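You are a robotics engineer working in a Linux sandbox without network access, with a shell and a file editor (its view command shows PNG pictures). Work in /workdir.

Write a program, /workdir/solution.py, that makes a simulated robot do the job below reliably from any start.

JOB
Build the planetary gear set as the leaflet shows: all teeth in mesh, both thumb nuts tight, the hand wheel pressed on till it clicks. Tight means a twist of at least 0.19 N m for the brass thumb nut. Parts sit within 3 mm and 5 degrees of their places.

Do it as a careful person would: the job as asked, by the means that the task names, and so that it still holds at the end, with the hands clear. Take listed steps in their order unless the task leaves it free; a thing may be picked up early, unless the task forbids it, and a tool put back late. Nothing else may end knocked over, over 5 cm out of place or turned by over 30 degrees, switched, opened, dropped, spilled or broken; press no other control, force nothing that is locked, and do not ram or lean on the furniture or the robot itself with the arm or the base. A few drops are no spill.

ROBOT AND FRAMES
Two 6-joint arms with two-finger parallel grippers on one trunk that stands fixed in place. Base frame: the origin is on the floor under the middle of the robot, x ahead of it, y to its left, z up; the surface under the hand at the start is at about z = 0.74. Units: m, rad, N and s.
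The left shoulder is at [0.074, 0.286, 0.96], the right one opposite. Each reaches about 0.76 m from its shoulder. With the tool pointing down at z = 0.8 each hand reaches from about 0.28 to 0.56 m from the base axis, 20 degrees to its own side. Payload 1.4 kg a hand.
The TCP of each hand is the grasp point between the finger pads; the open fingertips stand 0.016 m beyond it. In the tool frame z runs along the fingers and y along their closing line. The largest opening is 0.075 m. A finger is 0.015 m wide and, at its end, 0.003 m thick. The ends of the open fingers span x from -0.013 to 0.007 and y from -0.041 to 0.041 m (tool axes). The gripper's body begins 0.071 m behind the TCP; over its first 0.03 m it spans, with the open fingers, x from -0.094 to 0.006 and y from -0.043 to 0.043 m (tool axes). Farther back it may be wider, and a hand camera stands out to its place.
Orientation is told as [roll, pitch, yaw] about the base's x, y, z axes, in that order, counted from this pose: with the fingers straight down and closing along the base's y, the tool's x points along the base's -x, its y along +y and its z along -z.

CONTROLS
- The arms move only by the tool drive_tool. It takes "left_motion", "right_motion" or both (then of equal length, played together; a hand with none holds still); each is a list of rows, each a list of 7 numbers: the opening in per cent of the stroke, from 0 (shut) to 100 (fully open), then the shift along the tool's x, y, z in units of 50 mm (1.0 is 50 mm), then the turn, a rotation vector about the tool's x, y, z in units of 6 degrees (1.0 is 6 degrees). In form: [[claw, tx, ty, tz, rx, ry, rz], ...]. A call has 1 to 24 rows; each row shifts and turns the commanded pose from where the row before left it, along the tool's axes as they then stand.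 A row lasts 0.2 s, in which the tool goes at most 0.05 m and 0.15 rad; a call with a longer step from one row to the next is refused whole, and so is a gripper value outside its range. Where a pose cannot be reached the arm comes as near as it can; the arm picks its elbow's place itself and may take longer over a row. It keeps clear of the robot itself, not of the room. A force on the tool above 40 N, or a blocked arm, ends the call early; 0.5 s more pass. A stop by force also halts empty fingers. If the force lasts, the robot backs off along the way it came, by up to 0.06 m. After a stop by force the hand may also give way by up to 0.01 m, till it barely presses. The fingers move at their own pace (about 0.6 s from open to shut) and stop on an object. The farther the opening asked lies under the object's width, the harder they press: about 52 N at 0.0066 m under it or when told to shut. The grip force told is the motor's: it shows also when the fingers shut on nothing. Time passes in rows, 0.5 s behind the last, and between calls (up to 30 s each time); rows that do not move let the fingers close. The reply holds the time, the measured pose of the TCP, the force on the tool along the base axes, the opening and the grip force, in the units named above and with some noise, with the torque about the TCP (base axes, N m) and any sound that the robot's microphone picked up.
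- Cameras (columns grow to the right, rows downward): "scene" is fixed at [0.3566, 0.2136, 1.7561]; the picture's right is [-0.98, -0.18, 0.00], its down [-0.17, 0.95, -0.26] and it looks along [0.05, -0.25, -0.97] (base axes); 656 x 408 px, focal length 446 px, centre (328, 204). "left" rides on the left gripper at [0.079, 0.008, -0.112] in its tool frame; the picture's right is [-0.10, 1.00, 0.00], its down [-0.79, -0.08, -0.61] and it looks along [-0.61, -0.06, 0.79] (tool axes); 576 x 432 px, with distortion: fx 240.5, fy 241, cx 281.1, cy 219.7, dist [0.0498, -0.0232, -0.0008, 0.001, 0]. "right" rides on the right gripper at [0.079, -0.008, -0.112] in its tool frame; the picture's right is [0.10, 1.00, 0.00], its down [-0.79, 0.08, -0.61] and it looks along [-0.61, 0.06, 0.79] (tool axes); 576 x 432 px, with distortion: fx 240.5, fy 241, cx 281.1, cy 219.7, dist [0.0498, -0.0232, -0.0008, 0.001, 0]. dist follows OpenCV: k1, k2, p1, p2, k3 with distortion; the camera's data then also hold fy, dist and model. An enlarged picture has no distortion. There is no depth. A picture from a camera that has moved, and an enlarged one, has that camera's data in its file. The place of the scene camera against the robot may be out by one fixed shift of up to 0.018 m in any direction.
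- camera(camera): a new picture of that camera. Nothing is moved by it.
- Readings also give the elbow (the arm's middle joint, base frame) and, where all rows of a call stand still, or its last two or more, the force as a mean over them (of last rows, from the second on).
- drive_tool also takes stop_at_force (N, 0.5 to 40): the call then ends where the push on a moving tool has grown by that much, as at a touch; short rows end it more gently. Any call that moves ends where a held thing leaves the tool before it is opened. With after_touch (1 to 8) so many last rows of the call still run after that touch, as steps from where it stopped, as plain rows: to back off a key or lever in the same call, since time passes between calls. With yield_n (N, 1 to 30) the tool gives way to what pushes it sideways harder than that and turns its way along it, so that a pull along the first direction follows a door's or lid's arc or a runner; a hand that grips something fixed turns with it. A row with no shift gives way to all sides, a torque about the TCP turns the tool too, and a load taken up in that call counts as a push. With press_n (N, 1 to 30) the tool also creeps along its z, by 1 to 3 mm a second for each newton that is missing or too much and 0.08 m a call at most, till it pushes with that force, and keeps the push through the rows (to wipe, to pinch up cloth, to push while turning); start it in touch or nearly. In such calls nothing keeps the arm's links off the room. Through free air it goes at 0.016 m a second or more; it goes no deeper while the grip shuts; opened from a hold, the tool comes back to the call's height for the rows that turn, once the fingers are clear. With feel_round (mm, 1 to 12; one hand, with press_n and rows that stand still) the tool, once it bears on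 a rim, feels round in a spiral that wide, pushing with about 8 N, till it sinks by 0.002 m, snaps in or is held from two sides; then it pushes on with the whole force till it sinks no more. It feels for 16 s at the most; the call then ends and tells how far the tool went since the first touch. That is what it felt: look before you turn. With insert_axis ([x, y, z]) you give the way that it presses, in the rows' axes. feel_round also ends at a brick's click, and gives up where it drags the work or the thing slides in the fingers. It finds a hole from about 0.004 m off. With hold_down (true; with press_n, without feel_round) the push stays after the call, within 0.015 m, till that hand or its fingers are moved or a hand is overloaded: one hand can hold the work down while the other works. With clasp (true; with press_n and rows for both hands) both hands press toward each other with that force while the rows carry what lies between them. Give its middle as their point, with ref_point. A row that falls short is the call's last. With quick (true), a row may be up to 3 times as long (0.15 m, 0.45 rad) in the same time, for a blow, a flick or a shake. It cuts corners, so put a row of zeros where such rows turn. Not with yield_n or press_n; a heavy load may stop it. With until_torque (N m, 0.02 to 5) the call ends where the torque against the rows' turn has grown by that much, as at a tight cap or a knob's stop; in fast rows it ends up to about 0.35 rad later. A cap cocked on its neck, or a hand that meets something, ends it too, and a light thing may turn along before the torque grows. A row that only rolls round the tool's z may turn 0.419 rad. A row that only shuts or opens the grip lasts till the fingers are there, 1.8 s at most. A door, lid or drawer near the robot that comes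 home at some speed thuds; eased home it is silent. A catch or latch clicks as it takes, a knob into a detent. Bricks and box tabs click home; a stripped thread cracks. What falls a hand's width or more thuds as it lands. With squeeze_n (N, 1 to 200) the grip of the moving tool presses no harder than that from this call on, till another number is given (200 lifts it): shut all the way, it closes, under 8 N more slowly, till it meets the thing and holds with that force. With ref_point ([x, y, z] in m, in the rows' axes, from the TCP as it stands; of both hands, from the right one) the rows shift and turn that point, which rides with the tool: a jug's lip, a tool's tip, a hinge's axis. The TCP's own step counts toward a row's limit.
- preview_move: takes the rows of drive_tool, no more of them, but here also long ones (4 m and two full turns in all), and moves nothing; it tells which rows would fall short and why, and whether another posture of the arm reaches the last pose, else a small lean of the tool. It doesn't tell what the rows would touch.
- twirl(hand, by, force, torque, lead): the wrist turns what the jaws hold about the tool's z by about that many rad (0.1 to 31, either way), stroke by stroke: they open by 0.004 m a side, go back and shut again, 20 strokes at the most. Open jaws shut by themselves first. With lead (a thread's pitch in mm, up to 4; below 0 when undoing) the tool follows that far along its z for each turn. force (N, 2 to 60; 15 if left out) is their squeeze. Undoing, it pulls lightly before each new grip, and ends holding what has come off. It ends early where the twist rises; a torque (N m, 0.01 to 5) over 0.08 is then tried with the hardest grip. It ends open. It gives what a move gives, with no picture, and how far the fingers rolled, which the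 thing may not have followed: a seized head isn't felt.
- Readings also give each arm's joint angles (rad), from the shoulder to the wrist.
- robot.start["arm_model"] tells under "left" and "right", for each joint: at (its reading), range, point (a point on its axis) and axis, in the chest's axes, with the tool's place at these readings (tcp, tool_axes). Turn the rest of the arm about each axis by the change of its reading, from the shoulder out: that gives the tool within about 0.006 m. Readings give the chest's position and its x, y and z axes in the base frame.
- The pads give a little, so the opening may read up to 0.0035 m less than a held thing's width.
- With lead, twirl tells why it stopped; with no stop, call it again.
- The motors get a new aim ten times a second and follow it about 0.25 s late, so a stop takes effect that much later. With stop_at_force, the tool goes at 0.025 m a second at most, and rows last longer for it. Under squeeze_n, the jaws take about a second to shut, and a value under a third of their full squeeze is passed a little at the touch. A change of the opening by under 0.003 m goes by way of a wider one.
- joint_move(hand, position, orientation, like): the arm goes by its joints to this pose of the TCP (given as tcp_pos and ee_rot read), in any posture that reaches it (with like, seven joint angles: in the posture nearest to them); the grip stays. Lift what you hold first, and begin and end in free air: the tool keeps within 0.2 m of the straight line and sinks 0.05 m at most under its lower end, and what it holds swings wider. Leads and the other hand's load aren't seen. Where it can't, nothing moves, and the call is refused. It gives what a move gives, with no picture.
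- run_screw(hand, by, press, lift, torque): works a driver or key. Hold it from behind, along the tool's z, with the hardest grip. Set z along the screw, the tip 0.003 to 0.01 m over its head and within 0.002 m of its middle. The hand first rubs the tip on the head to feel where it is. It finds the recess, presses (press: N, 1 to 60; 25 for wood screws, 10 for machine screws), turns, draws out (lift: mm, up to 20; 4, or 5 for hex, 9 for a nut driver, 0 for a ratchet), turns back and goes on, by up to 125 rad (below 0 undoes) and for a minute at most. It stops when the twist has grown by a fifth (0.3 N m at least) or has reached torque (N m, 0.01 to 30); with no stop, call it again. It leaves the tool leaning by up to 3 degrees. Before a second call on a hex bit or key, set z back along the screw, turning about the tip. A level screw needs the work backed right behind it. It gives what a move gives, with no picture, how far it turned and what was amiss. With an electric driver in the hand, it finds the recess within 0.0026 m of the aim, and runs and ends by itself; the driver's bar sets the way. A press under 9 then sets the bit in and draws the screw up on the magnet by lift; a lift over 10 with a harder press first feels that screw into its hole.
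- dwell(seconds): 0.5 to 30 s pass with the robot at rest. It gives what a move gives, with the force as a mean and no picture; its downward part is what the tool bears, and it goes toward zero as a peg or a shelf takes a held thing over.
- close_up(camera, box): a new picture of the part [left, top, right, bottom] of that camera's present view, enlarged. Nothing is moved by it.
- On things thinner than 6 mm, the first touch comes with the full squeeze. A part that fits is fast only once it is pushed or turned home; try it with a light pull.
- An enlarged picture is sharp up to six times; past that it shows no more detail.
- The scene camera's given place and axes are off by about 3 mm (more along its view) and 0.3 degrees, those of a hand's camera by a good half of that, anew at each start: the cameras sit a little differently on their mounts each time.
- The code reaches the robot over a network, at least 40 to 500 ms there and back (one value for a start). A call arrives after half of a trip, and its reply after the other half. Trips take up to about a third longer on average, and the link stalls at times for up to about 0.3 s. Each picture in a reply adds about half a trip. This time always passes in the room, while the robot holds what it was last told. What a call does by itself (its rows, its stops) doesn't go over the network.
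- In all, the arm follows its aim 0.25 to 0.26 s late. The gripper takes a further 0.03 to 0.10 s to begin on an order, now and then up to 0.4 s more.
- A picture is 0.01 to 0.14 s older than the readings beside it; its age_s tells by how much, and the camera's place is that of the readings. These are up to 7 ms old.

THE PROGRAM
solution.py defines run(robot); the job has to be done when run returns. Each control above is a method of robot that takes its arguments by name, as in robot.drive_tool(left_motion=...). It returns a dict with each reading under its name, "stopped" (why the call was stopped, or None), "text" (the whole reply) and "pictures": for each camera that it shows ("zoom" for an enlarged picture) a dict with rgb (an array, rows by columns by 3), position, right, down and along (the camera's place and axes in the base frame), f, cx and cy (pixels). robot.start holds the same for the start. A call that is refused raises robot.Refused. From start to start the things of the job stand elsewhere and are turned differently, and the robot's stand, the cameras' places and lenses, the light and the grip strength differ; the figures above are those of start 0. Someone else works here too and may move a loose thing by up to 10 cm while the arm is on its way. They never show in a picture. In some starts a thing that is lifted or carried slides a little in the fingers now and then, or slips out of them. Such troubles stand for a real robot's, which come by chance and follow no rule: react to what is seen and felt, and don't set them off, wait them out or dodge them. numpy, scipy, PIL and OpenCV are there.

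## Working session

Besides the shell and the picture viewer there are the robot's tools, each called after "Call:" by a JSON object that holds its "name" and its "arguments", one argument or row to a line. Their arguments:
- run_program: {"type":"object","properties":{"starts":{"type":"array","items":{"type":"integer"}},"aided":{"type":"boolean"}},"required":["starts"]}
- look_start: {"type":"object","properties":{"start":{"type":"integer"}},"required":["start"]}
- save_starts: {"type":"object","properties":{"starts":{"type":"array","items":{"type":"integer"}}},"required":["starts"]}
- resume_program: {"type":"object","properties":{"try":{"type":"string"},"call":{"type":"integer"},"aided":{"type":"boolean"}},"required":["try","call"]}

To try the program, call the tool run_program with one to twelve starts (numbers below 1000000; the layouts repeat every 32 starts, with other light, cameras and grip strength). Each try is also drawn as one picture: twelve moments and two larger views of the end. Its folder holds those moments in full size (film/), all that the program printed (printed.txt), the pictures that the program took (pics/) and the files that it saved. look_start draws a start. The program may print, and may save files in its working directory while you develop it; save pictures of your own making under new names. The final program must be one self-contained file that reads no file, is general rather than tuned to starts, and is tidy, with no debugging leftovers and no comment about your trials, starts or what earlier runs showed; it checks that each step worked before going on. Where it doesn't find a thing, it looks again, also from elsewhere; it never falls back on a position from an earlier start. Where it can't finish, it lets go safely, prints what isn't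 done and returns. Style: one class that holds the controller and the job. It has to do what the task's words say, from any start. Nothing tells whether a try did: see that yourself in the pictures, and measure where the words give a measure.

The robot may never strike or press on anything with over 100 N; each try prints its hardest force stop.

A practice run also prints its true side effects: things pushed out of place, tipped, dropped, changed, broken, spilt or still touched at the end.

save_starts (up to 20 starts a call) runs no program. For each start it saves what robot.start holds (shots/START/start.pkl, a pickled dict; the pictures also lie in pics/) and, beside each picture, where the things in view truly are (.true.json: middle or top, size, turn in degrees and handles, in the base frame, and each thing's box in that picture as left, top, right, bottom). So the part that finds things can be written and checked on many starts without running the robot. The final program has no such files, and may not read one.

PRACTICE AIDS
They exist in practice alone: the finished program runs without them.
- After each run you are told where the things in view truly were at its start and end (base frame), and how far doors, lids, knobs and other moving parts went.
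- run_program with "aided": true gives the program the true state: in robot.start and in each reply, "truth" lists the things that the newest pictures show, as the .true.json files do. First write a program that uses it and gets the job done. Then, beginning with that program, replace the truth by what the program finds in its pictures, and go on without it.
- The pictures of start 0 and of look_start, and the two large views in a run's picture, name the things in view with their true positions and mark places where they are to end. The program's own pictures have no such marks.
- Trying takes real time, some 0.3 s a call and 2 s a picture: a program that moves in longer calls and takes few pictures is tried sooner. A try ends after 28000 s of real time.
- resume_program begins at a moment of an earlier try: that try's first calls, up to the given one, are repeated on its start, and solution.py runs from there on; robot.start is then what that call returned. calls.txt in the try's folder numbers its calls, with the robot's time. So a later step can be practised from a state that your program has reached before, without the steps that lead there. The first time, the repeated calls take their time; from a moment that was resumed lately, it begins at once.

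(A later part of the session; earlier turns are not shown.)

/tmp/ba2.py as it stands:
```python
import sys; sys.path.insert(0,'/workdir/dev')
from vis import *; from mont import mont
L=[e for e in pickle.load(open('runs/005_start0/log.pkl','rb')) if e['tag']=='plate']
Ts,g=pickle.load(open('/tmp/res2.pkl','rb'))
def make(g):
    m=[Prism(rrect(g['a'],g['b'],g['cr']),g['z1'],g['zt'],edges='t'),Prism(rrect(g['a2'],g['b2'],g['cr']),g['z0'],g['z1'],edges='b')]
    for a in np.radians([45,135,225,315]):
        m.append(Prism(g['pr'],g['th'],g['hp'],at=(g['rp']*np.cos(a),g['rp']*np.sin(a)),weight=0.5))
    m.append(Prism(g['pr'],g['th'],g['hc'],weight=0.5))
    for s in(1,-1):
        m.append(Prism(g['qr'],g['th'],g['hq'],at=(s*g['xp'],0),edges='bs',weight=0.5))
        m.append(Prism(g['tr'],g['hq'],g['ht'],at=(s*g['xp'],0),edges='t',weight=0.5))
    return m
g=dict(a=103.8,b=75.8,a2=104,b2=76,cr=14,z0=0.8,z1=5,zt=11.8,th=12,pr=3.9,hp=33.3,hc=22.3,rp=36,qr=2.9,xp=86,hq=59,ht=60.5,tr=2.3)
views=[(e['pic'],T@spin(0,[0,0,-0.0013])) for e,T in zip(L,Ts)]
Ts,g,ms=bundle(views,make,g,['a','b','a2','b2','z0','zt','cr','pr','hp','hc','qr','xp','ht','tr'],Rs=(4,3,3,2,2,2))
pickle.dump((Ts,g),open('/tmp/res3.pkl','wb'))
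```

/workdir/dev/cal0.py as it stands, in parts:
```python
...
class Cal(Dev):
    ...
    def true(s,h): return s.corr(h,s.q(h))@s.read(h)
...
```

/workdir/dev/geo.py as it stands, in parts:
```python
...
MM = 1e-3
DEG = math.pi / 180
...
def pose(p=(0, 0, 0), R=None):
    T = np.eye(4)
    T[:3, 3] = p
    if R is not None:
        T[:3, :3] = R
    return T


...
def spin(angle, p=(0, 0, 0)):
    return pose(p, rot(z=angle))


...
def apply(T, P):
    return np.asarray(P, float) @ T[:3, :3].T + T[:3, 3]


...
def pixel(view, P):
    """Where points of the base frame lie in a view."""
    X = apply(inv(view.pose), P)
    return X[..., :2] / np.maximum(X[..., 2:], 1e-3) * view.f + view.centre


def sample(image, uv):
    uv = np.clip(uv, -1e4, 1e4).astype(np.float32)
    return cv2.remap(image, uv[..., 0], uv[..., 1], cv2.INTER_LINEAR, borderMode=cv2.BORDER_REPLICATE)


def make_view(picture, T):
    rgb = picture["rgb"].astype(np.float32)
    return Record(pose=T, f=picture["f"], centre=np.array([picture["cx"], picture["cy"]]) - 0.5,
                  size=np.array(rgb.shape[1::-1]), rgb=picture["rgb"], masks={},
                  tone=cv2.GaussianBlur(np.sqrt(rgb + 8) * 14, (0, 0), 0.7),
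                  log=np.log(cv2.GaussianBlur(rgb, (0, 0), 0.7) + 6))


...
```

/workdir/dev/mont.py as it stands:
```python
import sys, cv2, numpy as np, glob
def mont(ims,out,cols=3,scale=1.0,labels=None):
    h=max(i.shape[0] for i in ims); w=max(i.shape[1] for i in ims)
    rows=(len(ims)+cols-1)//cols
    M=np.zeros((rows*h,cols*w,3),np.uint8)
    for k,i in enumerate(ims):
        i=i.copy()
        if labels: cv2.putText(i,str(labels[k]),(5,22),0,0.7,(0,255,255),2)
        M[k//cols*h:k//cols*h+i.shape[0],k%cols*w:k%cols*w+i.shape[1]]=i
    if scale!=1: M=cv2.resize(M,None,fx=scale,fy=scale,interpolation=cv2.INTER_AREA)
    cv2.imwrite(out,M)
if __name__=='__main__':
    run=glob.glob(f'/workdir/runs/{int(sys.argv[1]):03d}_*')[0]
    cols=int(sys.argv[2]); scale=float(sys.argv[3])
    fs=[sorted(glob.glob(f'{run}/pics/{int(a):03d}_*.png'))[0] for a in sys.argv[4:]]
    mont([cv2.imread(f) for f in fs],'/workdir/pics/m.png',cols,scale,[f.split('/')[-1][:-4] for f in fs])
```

View /workdir/pics/m.png

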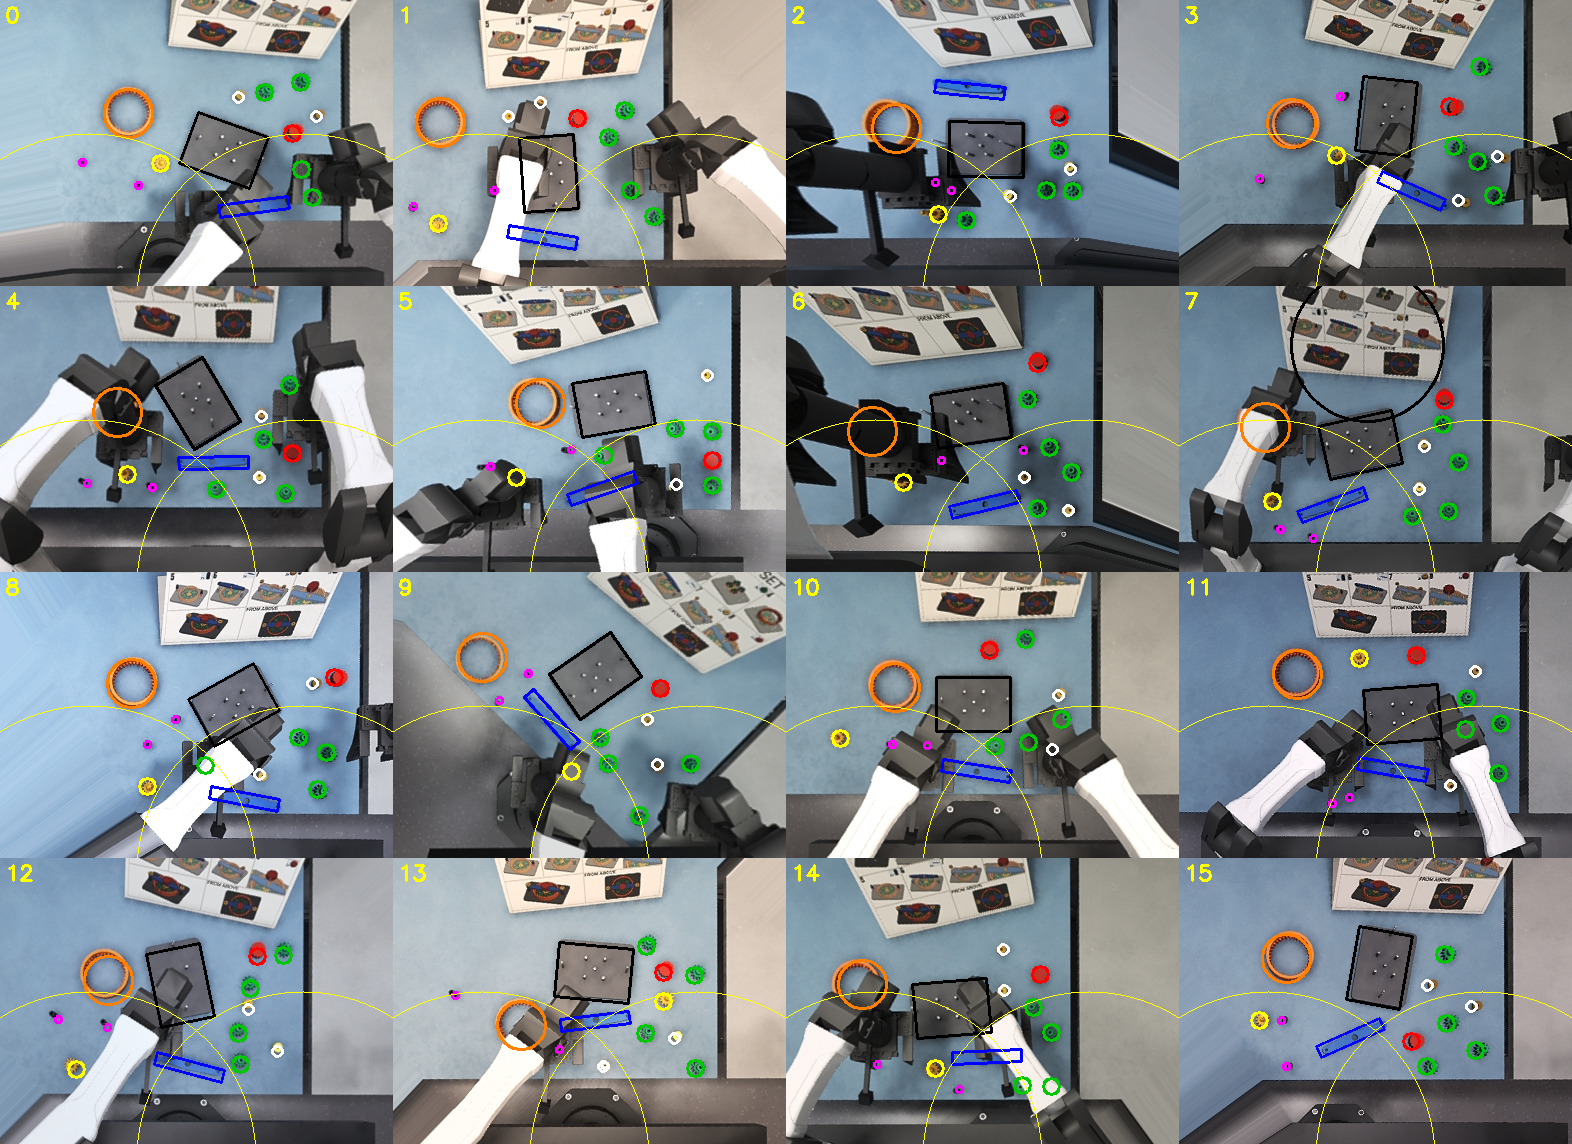

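```bash
cd /workdir; cat > /tmp/col.py <<'E'
import sys,pickle,json; sys.path.insert(0,'/workdir/dev')
from dbg import *
for s in range(16):
    st=pickle.load(open(f'shots/{s}/start.pkl','rb'))
    out=[]
    for cam in('scene','left','right'):
        p=st['pictures'][cam]
        T=pose(p['position'],np.array([p['right'],p['down'],p['along']]).T); v=make_view(p,T)
        L=v.log.reshape(-1,3); br=L[:,2]-L[:,0]; gr=L[:,1]-L[:,0]
        m=(br>0.12)&(gr>0.45*br)&(gr<0.9*br)&(L[:,1]>4.3)
        out.append(f"{cam} {m.mean():.2f} br {np.percentile(br[m],[10,50,90]).round(2)} gr {np.median(gr[m]):.2f} g {np.exp(np.percentile(L[m,1],[50,95])).round()}" if m.sum()>100 else cam+' none')
        if cam=='scene':
            tr=json.load(open(f'shots/{s}/pics/000_scene.true.json'))['things']; c=[]
            for t in tr:
                if t['name']=='gear plate':
                    P=apply(spin(t['yaw']*DEG,[*t['centre'][:2],0.752]),[[x,y,0] for x in(-.06,0,.06) for y in(-.055,.055)])
                    q=np.median(sample(v.log,pixel(v,P)[None])[0],0); out.append(f"plate {q[2]-q[0]:.2f} {q[1]-q[0]:.2f} {np.exp(q[1]):.0f}")
    print(s,' | '.join(out))
    print('     ',st['pictures']['scene']['position'],round(st['pictures']['scene']['f']),st['pictures']['scene']['rgb'].shape,round(st['pictures']['left']['f']),round(st['pictures']['right']['f']),st['left_tcp_pos'],st['right_tcp_pos'],st['chest position'])
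E
python3 /tmp/col.py; python3 -c "
import pickle
st=pickle.load(open('/workdir/shots/3/start.pkl','rb'))
print({k:v for k,v in st['pictures']['left'].items() if k!='rgb'}); print(st['left_ee_rot'],st['left_joint angles'], st['arm_model']['left']['range'])"
```

```text
0 scene 0.31 br [0.2  0.24 0.32] gr 0.16 g [187. 207.] | plate -0.01 -0.01 122 | left 0.34 br [0.26 0.29 0.38] gr 0.19 g [173. 191.] | right 0.37 br [0.3  0.34 0.4 ] gr 0.21 g [161. 191.]
      [0.36 0.21 1.76] 446 (408, 656, 3) 240 240 [0.2705, 0.0395, 0.9589] [0.343, -0.1939, 0.9582] [-0.0, 0.0001, 0.9599]
1 scene 0.23 br [0.13 0.15 0.19] gr 0.10 g [183. 196.] | plate -0.13 -0.09 125 | left 0.52 br [0.23 0.26 0.32] gr 0.17 g [180. 192.] | right 0.39 br [0.18 0.23 0.28] gr 0.14 g [176. 198.]
      [0.18 0.28 1.82] 467 (408, 656, 3) 240 240 [0.3237, 0.2244, 0.9574] [0.325, -0.0783, 0.9579] [0.0001, -0.0003, 0.96]
2 scene 0.28 br [0.31 0.35 0.44] gr 0.20 g [160. 182.] | plate 0.13 0.02 103 | left 0.41 br [0.29 0.32 0.41] gr 0.19 g [187. 203.] | right 0.41 br [0.27 0.32 0.39] gr 0.20 g [176. 207.]
      [ 0.27 -0.64  1.48] 484 (408, 656, 3) 240 240 [0.2579, 0.0875, 1.003] [0.3062, -0.1332, 0.9575] [-0.0001, 0.0, 0.96]
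3 scene 0.34 br [0.26 0.3  0.34] gr 0.19 g [144. 160.] | plate -0.00 -0.01 89 | left 0.43 br [0.25 0.28 0.32] gr 0.18 g [165. 184.] | right 0.30 br [0.3  0.33 0.36] gr 0.21 g [139. 155.]
      [0.19 0.38 2.03] 560 (408, 656, 3) 240 240 [0.3122, 0.1145, 0.9585] [0.3177, -0.2339, 1.0241] [0.0001, 0.0001, 0.9599]
4 scene 0.22 br [0.23 0.29 0.34] gr 0.17 g [162. 186.] | plate 0.02 -0.01 100 | left 0.44 br [0.22 0.25 0.29] gr 0.16 g [147. 169.] | right 0.34 br [0.23 0.26 0.29] gr 0.18 g [155. 177.]
      [ 0.11 -0.1   1.72] 372 (408, 656, 3) 240 240 [0.3217, 0.0925, 0.959] [0.3623, -0.2455, 0.9579] [-0.0002, -0.0, 0.9601]
5 scene 0.23 br [0.22 0.25 0.35] gr 0.16 g [186. 204.] | plate 0.03 -0.01 134 | left 0.36 br [0.32 0.36 0.46] gr 0.23 g [169. 186.] | right 0.28 br [0.26 0.3  0.37] gr 0.18 g [157. 173.]
      [ 0.38 -0.42  1.77] 437 (408, 656, 3) 240 240 [0.271, 0.0342, 0.9591] [0.3045, -0.2512, 0.9945] [-0.0, 0.0001, 0.9599]
6 scene 0.25 br [0.3  0.33 0.37] gr 0.21 g [129. 155.] | plate 0.02 -0.00 85 | left 0.46 br [0.33 0.36 0.39] gr 0.22 g [129. 150.] | right 0.38 br [0.38 0.41 0.44] gr 0.25 g [153. 184.]
      [ 0.23 -0.57  1.48] 472 (408, 656, 3) 240 240 [0.3069, 0.1315, 1.0007] [0.3135, -0.1128, 0.995] [0.0001, -0.0001, 0.9601]
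7 scene 0.31 br [0.28 0.33 0.37] gr 0.19 g [135. 158.] | plate 0.02 -0.01 82 | left 0.54 br [0.25 0.27 0.34] gr 0.17 g [204. 227.] | right 0.17 br [0.31 0.35 0.38] gr 0.20 g [166. 185.]
      [ 0.02 -0.03  2.19] 560 (408, 656, 3) 240 240 [0.3461, 0.1888, 0.9583] [0.2738, -0.4443, 0.9929] [-0.0, -0.0002, 0.9599]
8 scene 0.33 br [0.3  0.34 0.45] gr 0.19 g [188. 210.] | plate 0.11 0.02 120 | left 0.46 br [0.31 0.36 0.48] gr 0.21 g [168. 188.] | right 0.40 br [0.35 0.4  0.5 ] gr 0.22 g [184. 209.]
      [0.19 0.22 1.77] 560 (408, 656, 3) 240 240 [0.2722, 0.0263, 0.959] [0.3448, -0.3281, 0.9582] [-0.0001, -0.0, 0.9601]
9 scene 0.27 br [0.19 0.23 0.32] gr 0.15 g [169. 178.] | plate 0.03 0.01 116 | left 0.28 br [0.14 0.2  0.29] gr 0.14 g [204. 227.] | right 0.36 br [0.21 0.26 0.35] gr 0.17 g [190. 209.]
      [0.6  0.3  1.74] 339 (408, 656, 3) 240 240 [0.3554, 0.1749, 0.9583] [0.3094, -0.1221, 0.9875] [0.0, 0.0001, 0.9599]
10 scene 0.31 br [0.21 0.23 0.28] gr 0.16 g [164. 173.] | plate -0.07 -0.04 106 | left 0.39 br [0.25 0.27 0.34] gr 0.19 g [166. 183.] | right 0.32 br [0.31 0.36 0.39] gr 0.24 g [151. 188.]
      [0.32 0.08 1.8 ] 393 (408, 656, 3) 240 240 [0.3038, 0.1384, 0.9952] [0.3086, -0.1259, 0.9575] [-0.0001, 0.0, 0.96]
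11 scene 0.30 br [0.36 0.38 0.42] gr 0.20 g [133. 144.] | plate 0.05 -0.02 86 | left 0.47 br [0.4  0.43 0.46] gr 0.24 g [155. 186.] | right 0.29 br [0.38 0.41 0.45] gr 0.24 g [149. 178.]
      [ 0.15 -0.12  2.14] 560 (408, 656, 3) 240 240 [0.2691, 0.0512, 0.9565] [0.2735, -0.1919, 1.0232] [0.0, 0.0, 0.96]
12 scene 0.32 br [0.31 0.34 0.4 ] gr 0.19 g [164. 175.] | plate 0.10 0.01 108 | left 0.52 br [0.3  0.33 0.4 ] gr 0.17 g [159. 182.] | right 0.13 br [0.31 0.34 0.37] gr 0.19 g [160. 180.]
      [0.25 0.11 1.8 ] 446 (408, 656, 3) 240 240 [0.314, 0.1136, 0.9586] [0.2635, -0.4616, 0.9567] [-0.0, 0.0001, 0.9601]
13 scene 0.05 br [0.12 0.13 0.18] gr 0.09 g [182. 195.] | plate -0.13 -0.09 136 | left 0.44 br [0.2  0.23 0.28] gr 0.14 g [189. 208.] | right 0.10 br [0.15 0.18 0.22] gr 0.13 g [202. 221.]
      [ 0.3  -0.    1.84] 456 (408, 656, 3) 240 240 [0.3233, 0.0793, 0.959] [0.297, -0.553, 0.9589] [0.0003, 0.0, 0.9601]
14 scene 0.26 br [0.23 0.26 0.3 ] gr 0.17 g [159. 173.] | plate -0.06 -0.02 88 | left 0.18 br [0.13 0.16 0.21] gr 0.12 g [122. 147.] | right 0.39 br [0.32 0.37 0.44] gr 0.25 g [155. 191.]
      [ 0.17 -0.21  2.07] 560 (408, 656, 3) 240 240 [0.3006, 0.1448, 1.0225] [0.3192, -0.096, 0.9581] [0.0, 0.0, 0.9601]
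15 scene 0.33 br [0.23 0.26 0.33] gr 0.14 g [156. 168.] | plate -0.01 -0.05 95 | left 0.38 br [0.32 0.35 0.4 ] gr 0.20 g [169. 180.] | right 0.13 br [0.26 0.29 0.32] gr 0.17 g [164. 177.]
      [0.2  0.29 1.78] 499 (408, 656, 3) 240 240 [0.2662, 0.4531, 0.9898] [0.2565, -0.4695, 0.9568] [0.0, 0.0001, 0.9599]
{'position': array([0.2339, 0.1226, 1.0712]), 'right': array([ 0.1023,  0.9947, -0.0064]), 'down': array([ 0.7884, -0.077 ,  0.6103]), 'along': array([ 0.6065, -0.0674, -0.7922]), 'f': 240.5, 'cx': 281.1, 'cy': 219.7, 'fy': 241.0, 'dist': array([ 0.0498, -0.0232, -0.0008,  0.001 ,  0.    ]), 'model': 'radial', 'age_s': 0.035}
[-0.005, 0.004, -0.003] [0.557, 0.298, 0.0, 1.566, 1.278, 1.566, 0.553] [[-2.58309, 3.01942], [-1.53589, 2.05949], [0.0, 0.0], [0.03491, 3.05433], [-1.53589, 1.53589], [0.03491, 3.10669], [-2.05949, 2.05949]]
```

```bash
cd /workdir; python3 - <<'E'
import sys; sys.path.insert(0,'dev')
from mont import *
mont([cv2.imread(f'shots/{s}/pics/000_scene.png') for s in (2,5,6,9,13,15)],'pics/m.png',3,0.8,[2,5,6,9,13,15])
E
```

```text
(no output)
```

View /workdir/pics/m.png

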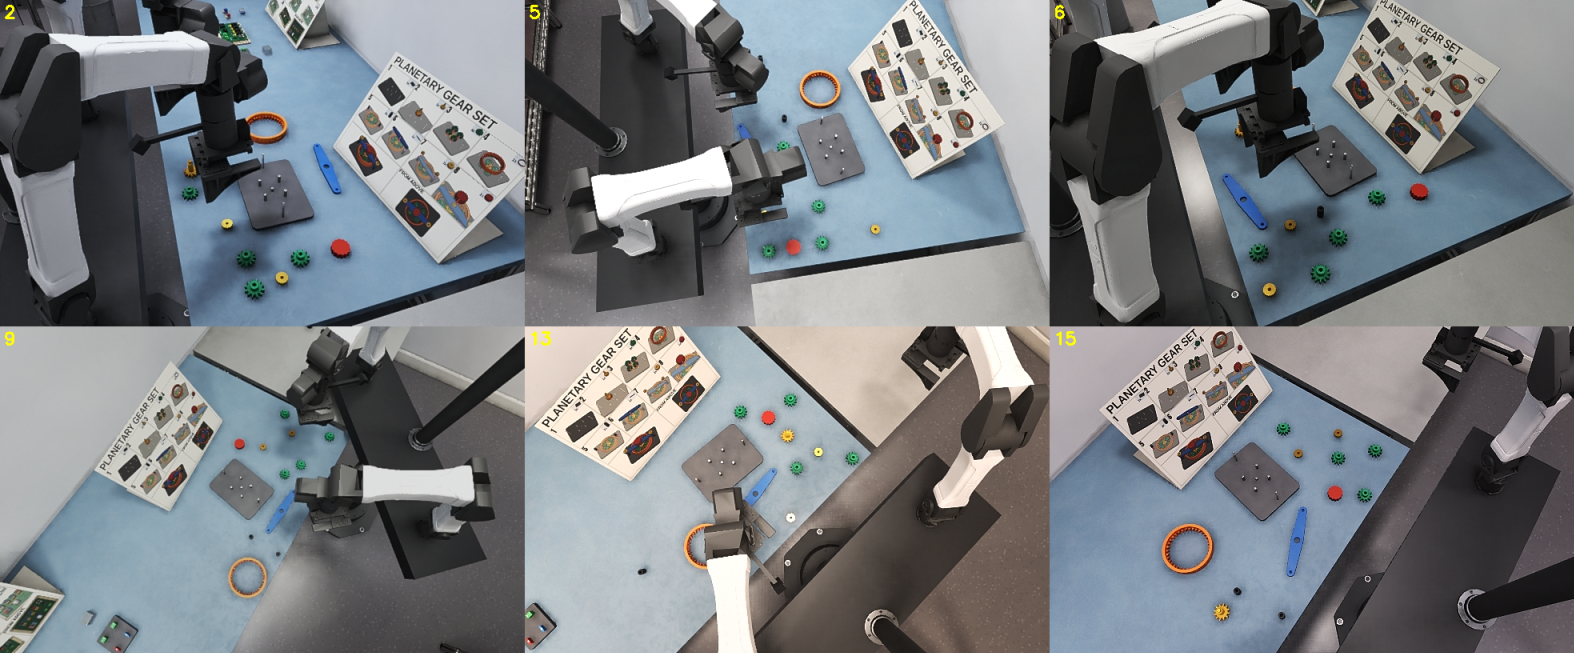

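```bash
cd /workdir; cat > /tmp/fg.py <<'E'
import sys,pickle; sys.path.insert(0,'/workdir/dev')
from dbg import *
L7=pickle.load(open('runs/007_start0/log.pkl','rb'))
ims=[]
SEC=[(16,-5,6.5,3),(-10,-24,6.5,8),(-45,-55,6.5,15),(-71,-90,6.5,20)]
for e in L7:
    if e['tag'] not in('finger','own') and not (e['tag']=='bridge' and e['n']==21): continue
    v=make_view(e['pic'],e['pic']['T']); T=e['tools']['right']; w=e['st']['right_gripper_width']*500
    o=cv2.cvtColor(np.uint8(255*(v.rgb/255)**0.55),cv2.COLOR_RGB2BGR); o=cv2.resize(o,None,fx=1.3,fy=1.3)
    for sg in(1,-1):
        P=np.array([[[x0,sg*w,z],[x1,sg*w,z],[x1,sg*(w+t),z],[x0,sg*(w+t),z]] for z,x0,x1,t in SEC])*MM
        U=pixel(v,apply(T,P))*1.3
        cv2.polylines(o,list(np.int32(U)),True,(0,255,255),1); cv2.polylines(o,list(np.int32(U.transpose(1,0,2).copy())),False,(0,0,255),1)
    ims.append(o); print(e['tag'],w)
mont(ims,'pics/m.png',2,1)
E
python3 /tmp/fg.py
```

```text
bridge 37.400000000000006
finger 11.299999999999999
finger 11.299999999999999
own 11.299999999999999
```

View /workdir/pics/m.png

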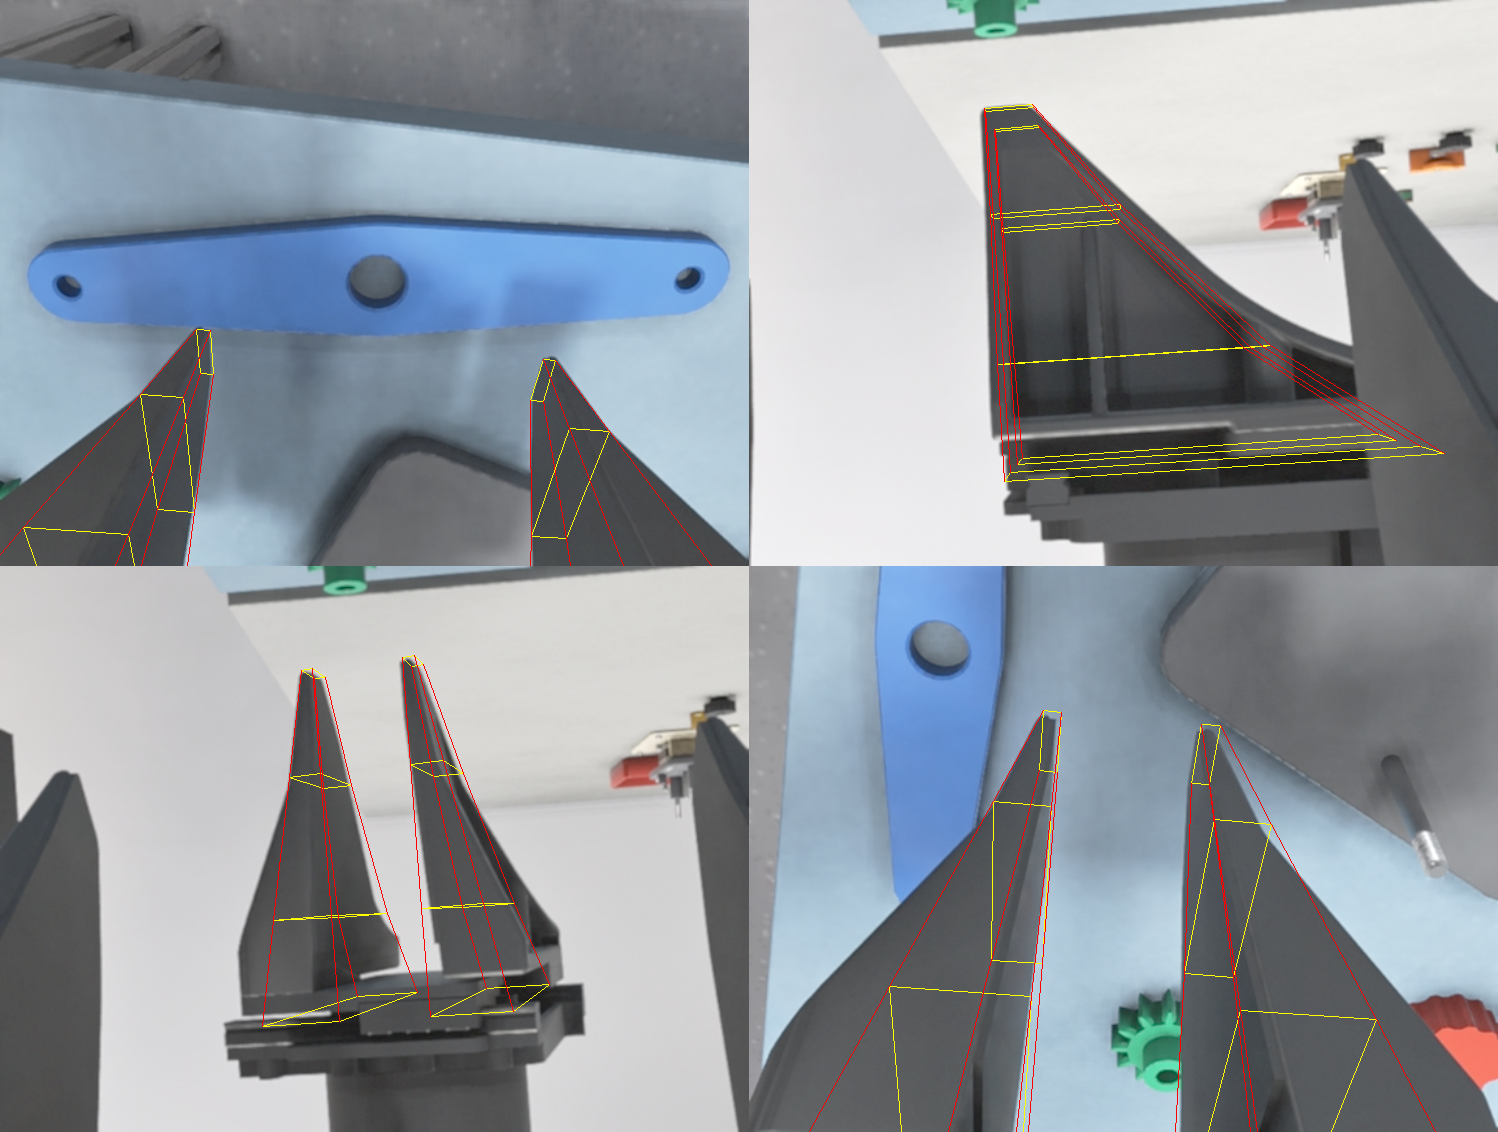

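```bash
cd /workdir; cat runs/007_start0/printed.txt | cut -c1-220 | head -70; grep -n "def plate\|def model\|plate" dev/vis.py /tmp/ba2.py | head -20
```

```text
j0 from 1 63.1 [ 0.24 -0.2   0.42 -0.31 -0.13  0.16] [-1.   0.9 -0.3] [0.6, -0.2, 1.3]
j0 from -1 65.4 [-0.01 -0.19  0.21 -0.23 -0.15  0.18] [ 0.6 -0.4  0.4] [1.0, 1.0, 0.2]
j1 from 1 67.8 [ 0.01  0.16  0.27 -0.23 -0.14  0.04] [-0.3 -0.6 -2.3] [0.4, 0.4, 0.4]
j1 from -1 70.1 [-0.14  0.08 -0.45  0.34  0.17  0.19] [ 0.8 -0.3  1.3] [-2.4, -1.8, -0.4]
j2 from 1 72.4 [ 0.08 -0.01  0.07  0.13 -0.08  0.09] [-0.9 -0.2 -0.1] [-0.1, 0.2, -0.4]
j2 from -1 74.8 [-0.07 -0.17  0.34 -0.3   0.09  0.24] [ 0.2 -0.4 -0.2] [-1.4, -1.2, -0.2]
j3 from 1 76.9 [ 0.15 -0.07 -0.03  0.1   0.    0.25] [-0.7  0.7  0.7] [1.3, 1.4, 0.7]
j3 from -1 79.0 [ 0.04 -0.12  0.48 -0.49  0.09  0.25] [-0.2  0.3 -1.2] [0.5, 1.0, 0.0]
j4 from 1 80.9 [ 0.1   0.04  0.24 -0.14  0.25  0.3 ] [-1.2  0.7 -1.2] [-0.7, -0.5, 0.2]
j4 from -1 82.8 [ 0.15 -0.16  0.43 -0.5  -0.04  0.25] [-0.2  0.9 -0.8] [3.0, 2.4, 0.7]
j5 from 1 85.0 [ 0.09 -0.06  0.25 -0.17 -0.11  0.31] [-0.4 -0.1 -0.6] [1.2, 1.3, -0.4]
j5 from -1 87.1 [ 0.1  -0.02  0.23 -0.18 -0.11  0.18] [-0.4  0.1 -0.8] [1.3, 1.9, -0.1]
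dwell 88.7 [ 0.11 -0.05  0.29 -0.22 -0.11  0.18] [-0.5  0.1 -0.9] [1.0, 0.6, 0.6]
dwell 90.2 [ 0.11 -0.05  0.29 -0.22 -0.11  0.18] [-0.5  0.1 -0.9] [1.1, 0.2, -0.4]
dwell 91.8 [ 0.11 -0.05  0.29 -0.22 -0.11  0.18] [-0.5  0.1 -0.9] [1.0, 0.3, -0.2]
dither 0.02 1 95.3 [ 0.02 -0.16 -0.08  0.1   0.09  0.26] [0.  0.3 1.5] [-1.0, -0.5, -0.7]
dither 0.02 -1 99.1 [ 0.16 -0.12  0.51 -0.35 -0.23 -0.04] [-0.9  0.1 -1.3] [1.1, -0.2, 0.7]
dither 0.012 1 102.6 [ 0.11 -0.1   0.22 -0.12  0.    0.17] [-0.7  0.4 -0.2] [0.3, -0.1, 0.3]
dither 0.012 -1 106.3 [ 0.09 -0.26  0.38 -0.25  0.04  0.26] [-0.6  0.3  0.3] [-0.3, -0.1, 0.1]
down 107.5 [ 0.23 -0.43  0.49 -0.25  0.03  0.22] [-1.4  1.1  1.1] [-2.5, -0.6, 0.2]
down 108.7 [ 0.11 -0.55  0.04  0.09  0.05  0.29] [-0.1  0.8  3.9] [-0.1, 0.0, 0.7]
down 109.8 [ 0.15 -0.61  0.24 -0.05  0.05  0.25] [-0.5  1.   3.5] [0.0, 1.2, 0.3]
down 111.0 [ 0.11 -0.56  0.26 -0.12  0.05  0.29] [-0.2  0.8  3. ] [0.9, -0.6, -0.7]
down 112.1 [ 0.1  -0.62  0.21 -0.12  0.03  0.3 ] [0.2 0.9 3.6] [0.1, 0.5, 0.4]
down 113.3 [ 0.12 -0.63  0.41 -0.2   0.05  0.28] [-0.4  0.7  2.9] [0.5, -0.3, 0.3]
down 114.4 [ 0.17 -0.48  0.    0.06  0.05  0.23] [-0.1  1.4  3.5] [0.8, -0.2, 0.1]
down 115.6 [ 0.04 -0.39  0.14  0.    0.08  0.25] [-0.1  0.3  2.3] [-0.8, -0.4, -0.5]
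89  120.6 [0.4468, -0.0939, 0.7758] [-0.014, 0.039, 0.456] F [-0.1, -0.5, -0.4] M [0.02, 0.0, 0.01] w 0.0226 0.1 None
91  122.2 [0.4466, -0.0956, 0.775] [-0.022, 0.045, 0.456] F [0.0, -1.7, 1.4] M [0.14, 0.03, 0.05] w 0.0074 52.3 None
93  123.5 [0.4463, -0.094, 0.7752] [-0.023, 0.056, 0.456] F [-1.1, -2.3, 0.5] M [0.33, -0.09, 0.0] w 0.0074 52.0 None
drag 123.5 [-0.41 -0.52  0.52  0.42 -0.38  0.82] [-0.21 -5.62  2.6 ] [-1.1, -2.3, 0.5]
94  124.6 [0.4445, -0.0897, 0.7754] [-0.024, 0.07, 0.45] F [-0.2, -3.3, 0.4] M [0.32, 0.04, 0.01] w 0.0073 51.8 None
drag 124.6 [-0.71 -0.47  0.56  1.14 -0.35  0.78] [-2.  -9.2  2.8] [-0.2, -3.3, 0.4]
95  125.8 [0.4435, -0.0834, 0.7754] [-0.026, 0.077, 0.452] F [-4.1, -3.8, 0.3] M [0.33, -0.1, 0.01] w 0.0073 51.7 None
drag 125.8 [-0.77 -0.44  0.62  1.48 -0.39  0.96] [ -3.   -10.78   2.8 ] [-4.1, -3.8, 0.3]
96  126.9 [0.443, -0.0764, 0.7759] [-0.026, 0.08, 0.454] F [-1.1, -4.0, -0.5] M [0.38, 0.09, 0.01] w 0.0073 52.1 None
drag 126.9 [-0.82 -0.56  0.78  1.62 -0.33  1.13] [ -3.5  -11.66   3.3 ] [-1.1, -4.0, -0.5]
97  128.1 [0.4436, -0.069, 0.7761] [-0.028, 0.082, 0.454] F [-0.5, -2.8, 0.5] M [0.34, 0.18, 0.01] w 0.0074 51.9 None
drag 128.1 [-0.87 -0.31  0.28  2.01 -0.38  1.18] [ -2.89 -12.14   3.51] [-0.5, -2.8, 0.5]
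98  129.2 [0.4434, -0.061, 0.7763] [-0.031, 0.078, 0.454] F [-1.1, -3.1, 1.5] M [0.31, 0.12, 0.03] w 0.0074 51.9 None
drag 129.2 [-0.78 -0.78  1.12  1.45 -0.5   1.1 ] [ -3.09 -12.03   3.71] [-1.1, -3.1, 1.5]
99  130.4 [0.4438, -0.0531, 0.7763] [-0.03, 0.08, 0.454] F [-1.3, -3.5, 1.2] M [0.37, 0.1, 0.01] w 0.0074 52.1 None
drag 130.4 [-0.83 -0.48  0.57  1.84 -0.38  1.14] [ -2.68 -12.01   3.71] [-1.3, -3.5, 1.2]
100  131.6 [0.444, -0.045, 0.7761] [-0.03, 0.08, 0.452] F [-3.4, -4.5, 1.5] M [0.3, 0.15, -0.02] w 0.0074 52.0 None
drag 131.6 [-0.83 -0.38  0.41  1.91 -0.31  1.04] [ -2.46 -11.8    3.52] [-3.4, -4.5, 1.5]
101  132.7 [0.4446, -0.037, 0.7769] [-0.033, 0.077, 0.454] F [0.2, -2.4, 1.1] M [0.38, 0.1, -0.01] w 0.0074 52.3 None
drag 132.7 [-0.79 -0.53  0.5   1.83 -0.45  1.1 ] [ -1.84 -11.68   4.32] [0.2, -2.4, 1.1]
Traceback (most recent call last):
  File "solution.py", line 57, in run
    d.go('right',d.cmd['right'],grip=30,rest=3); P=d.true('right'); P[2,3]+=0.1; d.to('right',P)
                                                                                 ~~~~^^^^^^^^^^^
  File "/workdir/dev/cal0.py", line 14, in to
    def to(s,h,T,**kw): return s.go(h,s.tocmd(h,T),**kw)
                                      ~~~~~~~^^^^^
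  File "/workdir/dev/cal0.py", line 12, in tocmd
    assert q is not None and abs(q[5])<2.0 and q[3]<1.75,(T,q)
           ^^^^^^^^^^^^^^^^^^^^^^^^^^^^^^^^^^^^^^^^^^^^^
AssertionError: (array([[-0.92, -0.4 , -0.  ,  0.44],
       [-0.4 ,  0.92, -0.01, -0.02],
       [ 0.01, -0.01, -1.  ,  0.87],
       [ 0.  ,  0.  ,  0.  ,  1.  ]]), None)
dev/vis.py:82:def model_edges(model,eye):
/tmp/ba2.py:3:L=[e for e in pickle.load(open('runs/005_start0/log.pkl','rb')) if e['tag']=='plate']
```

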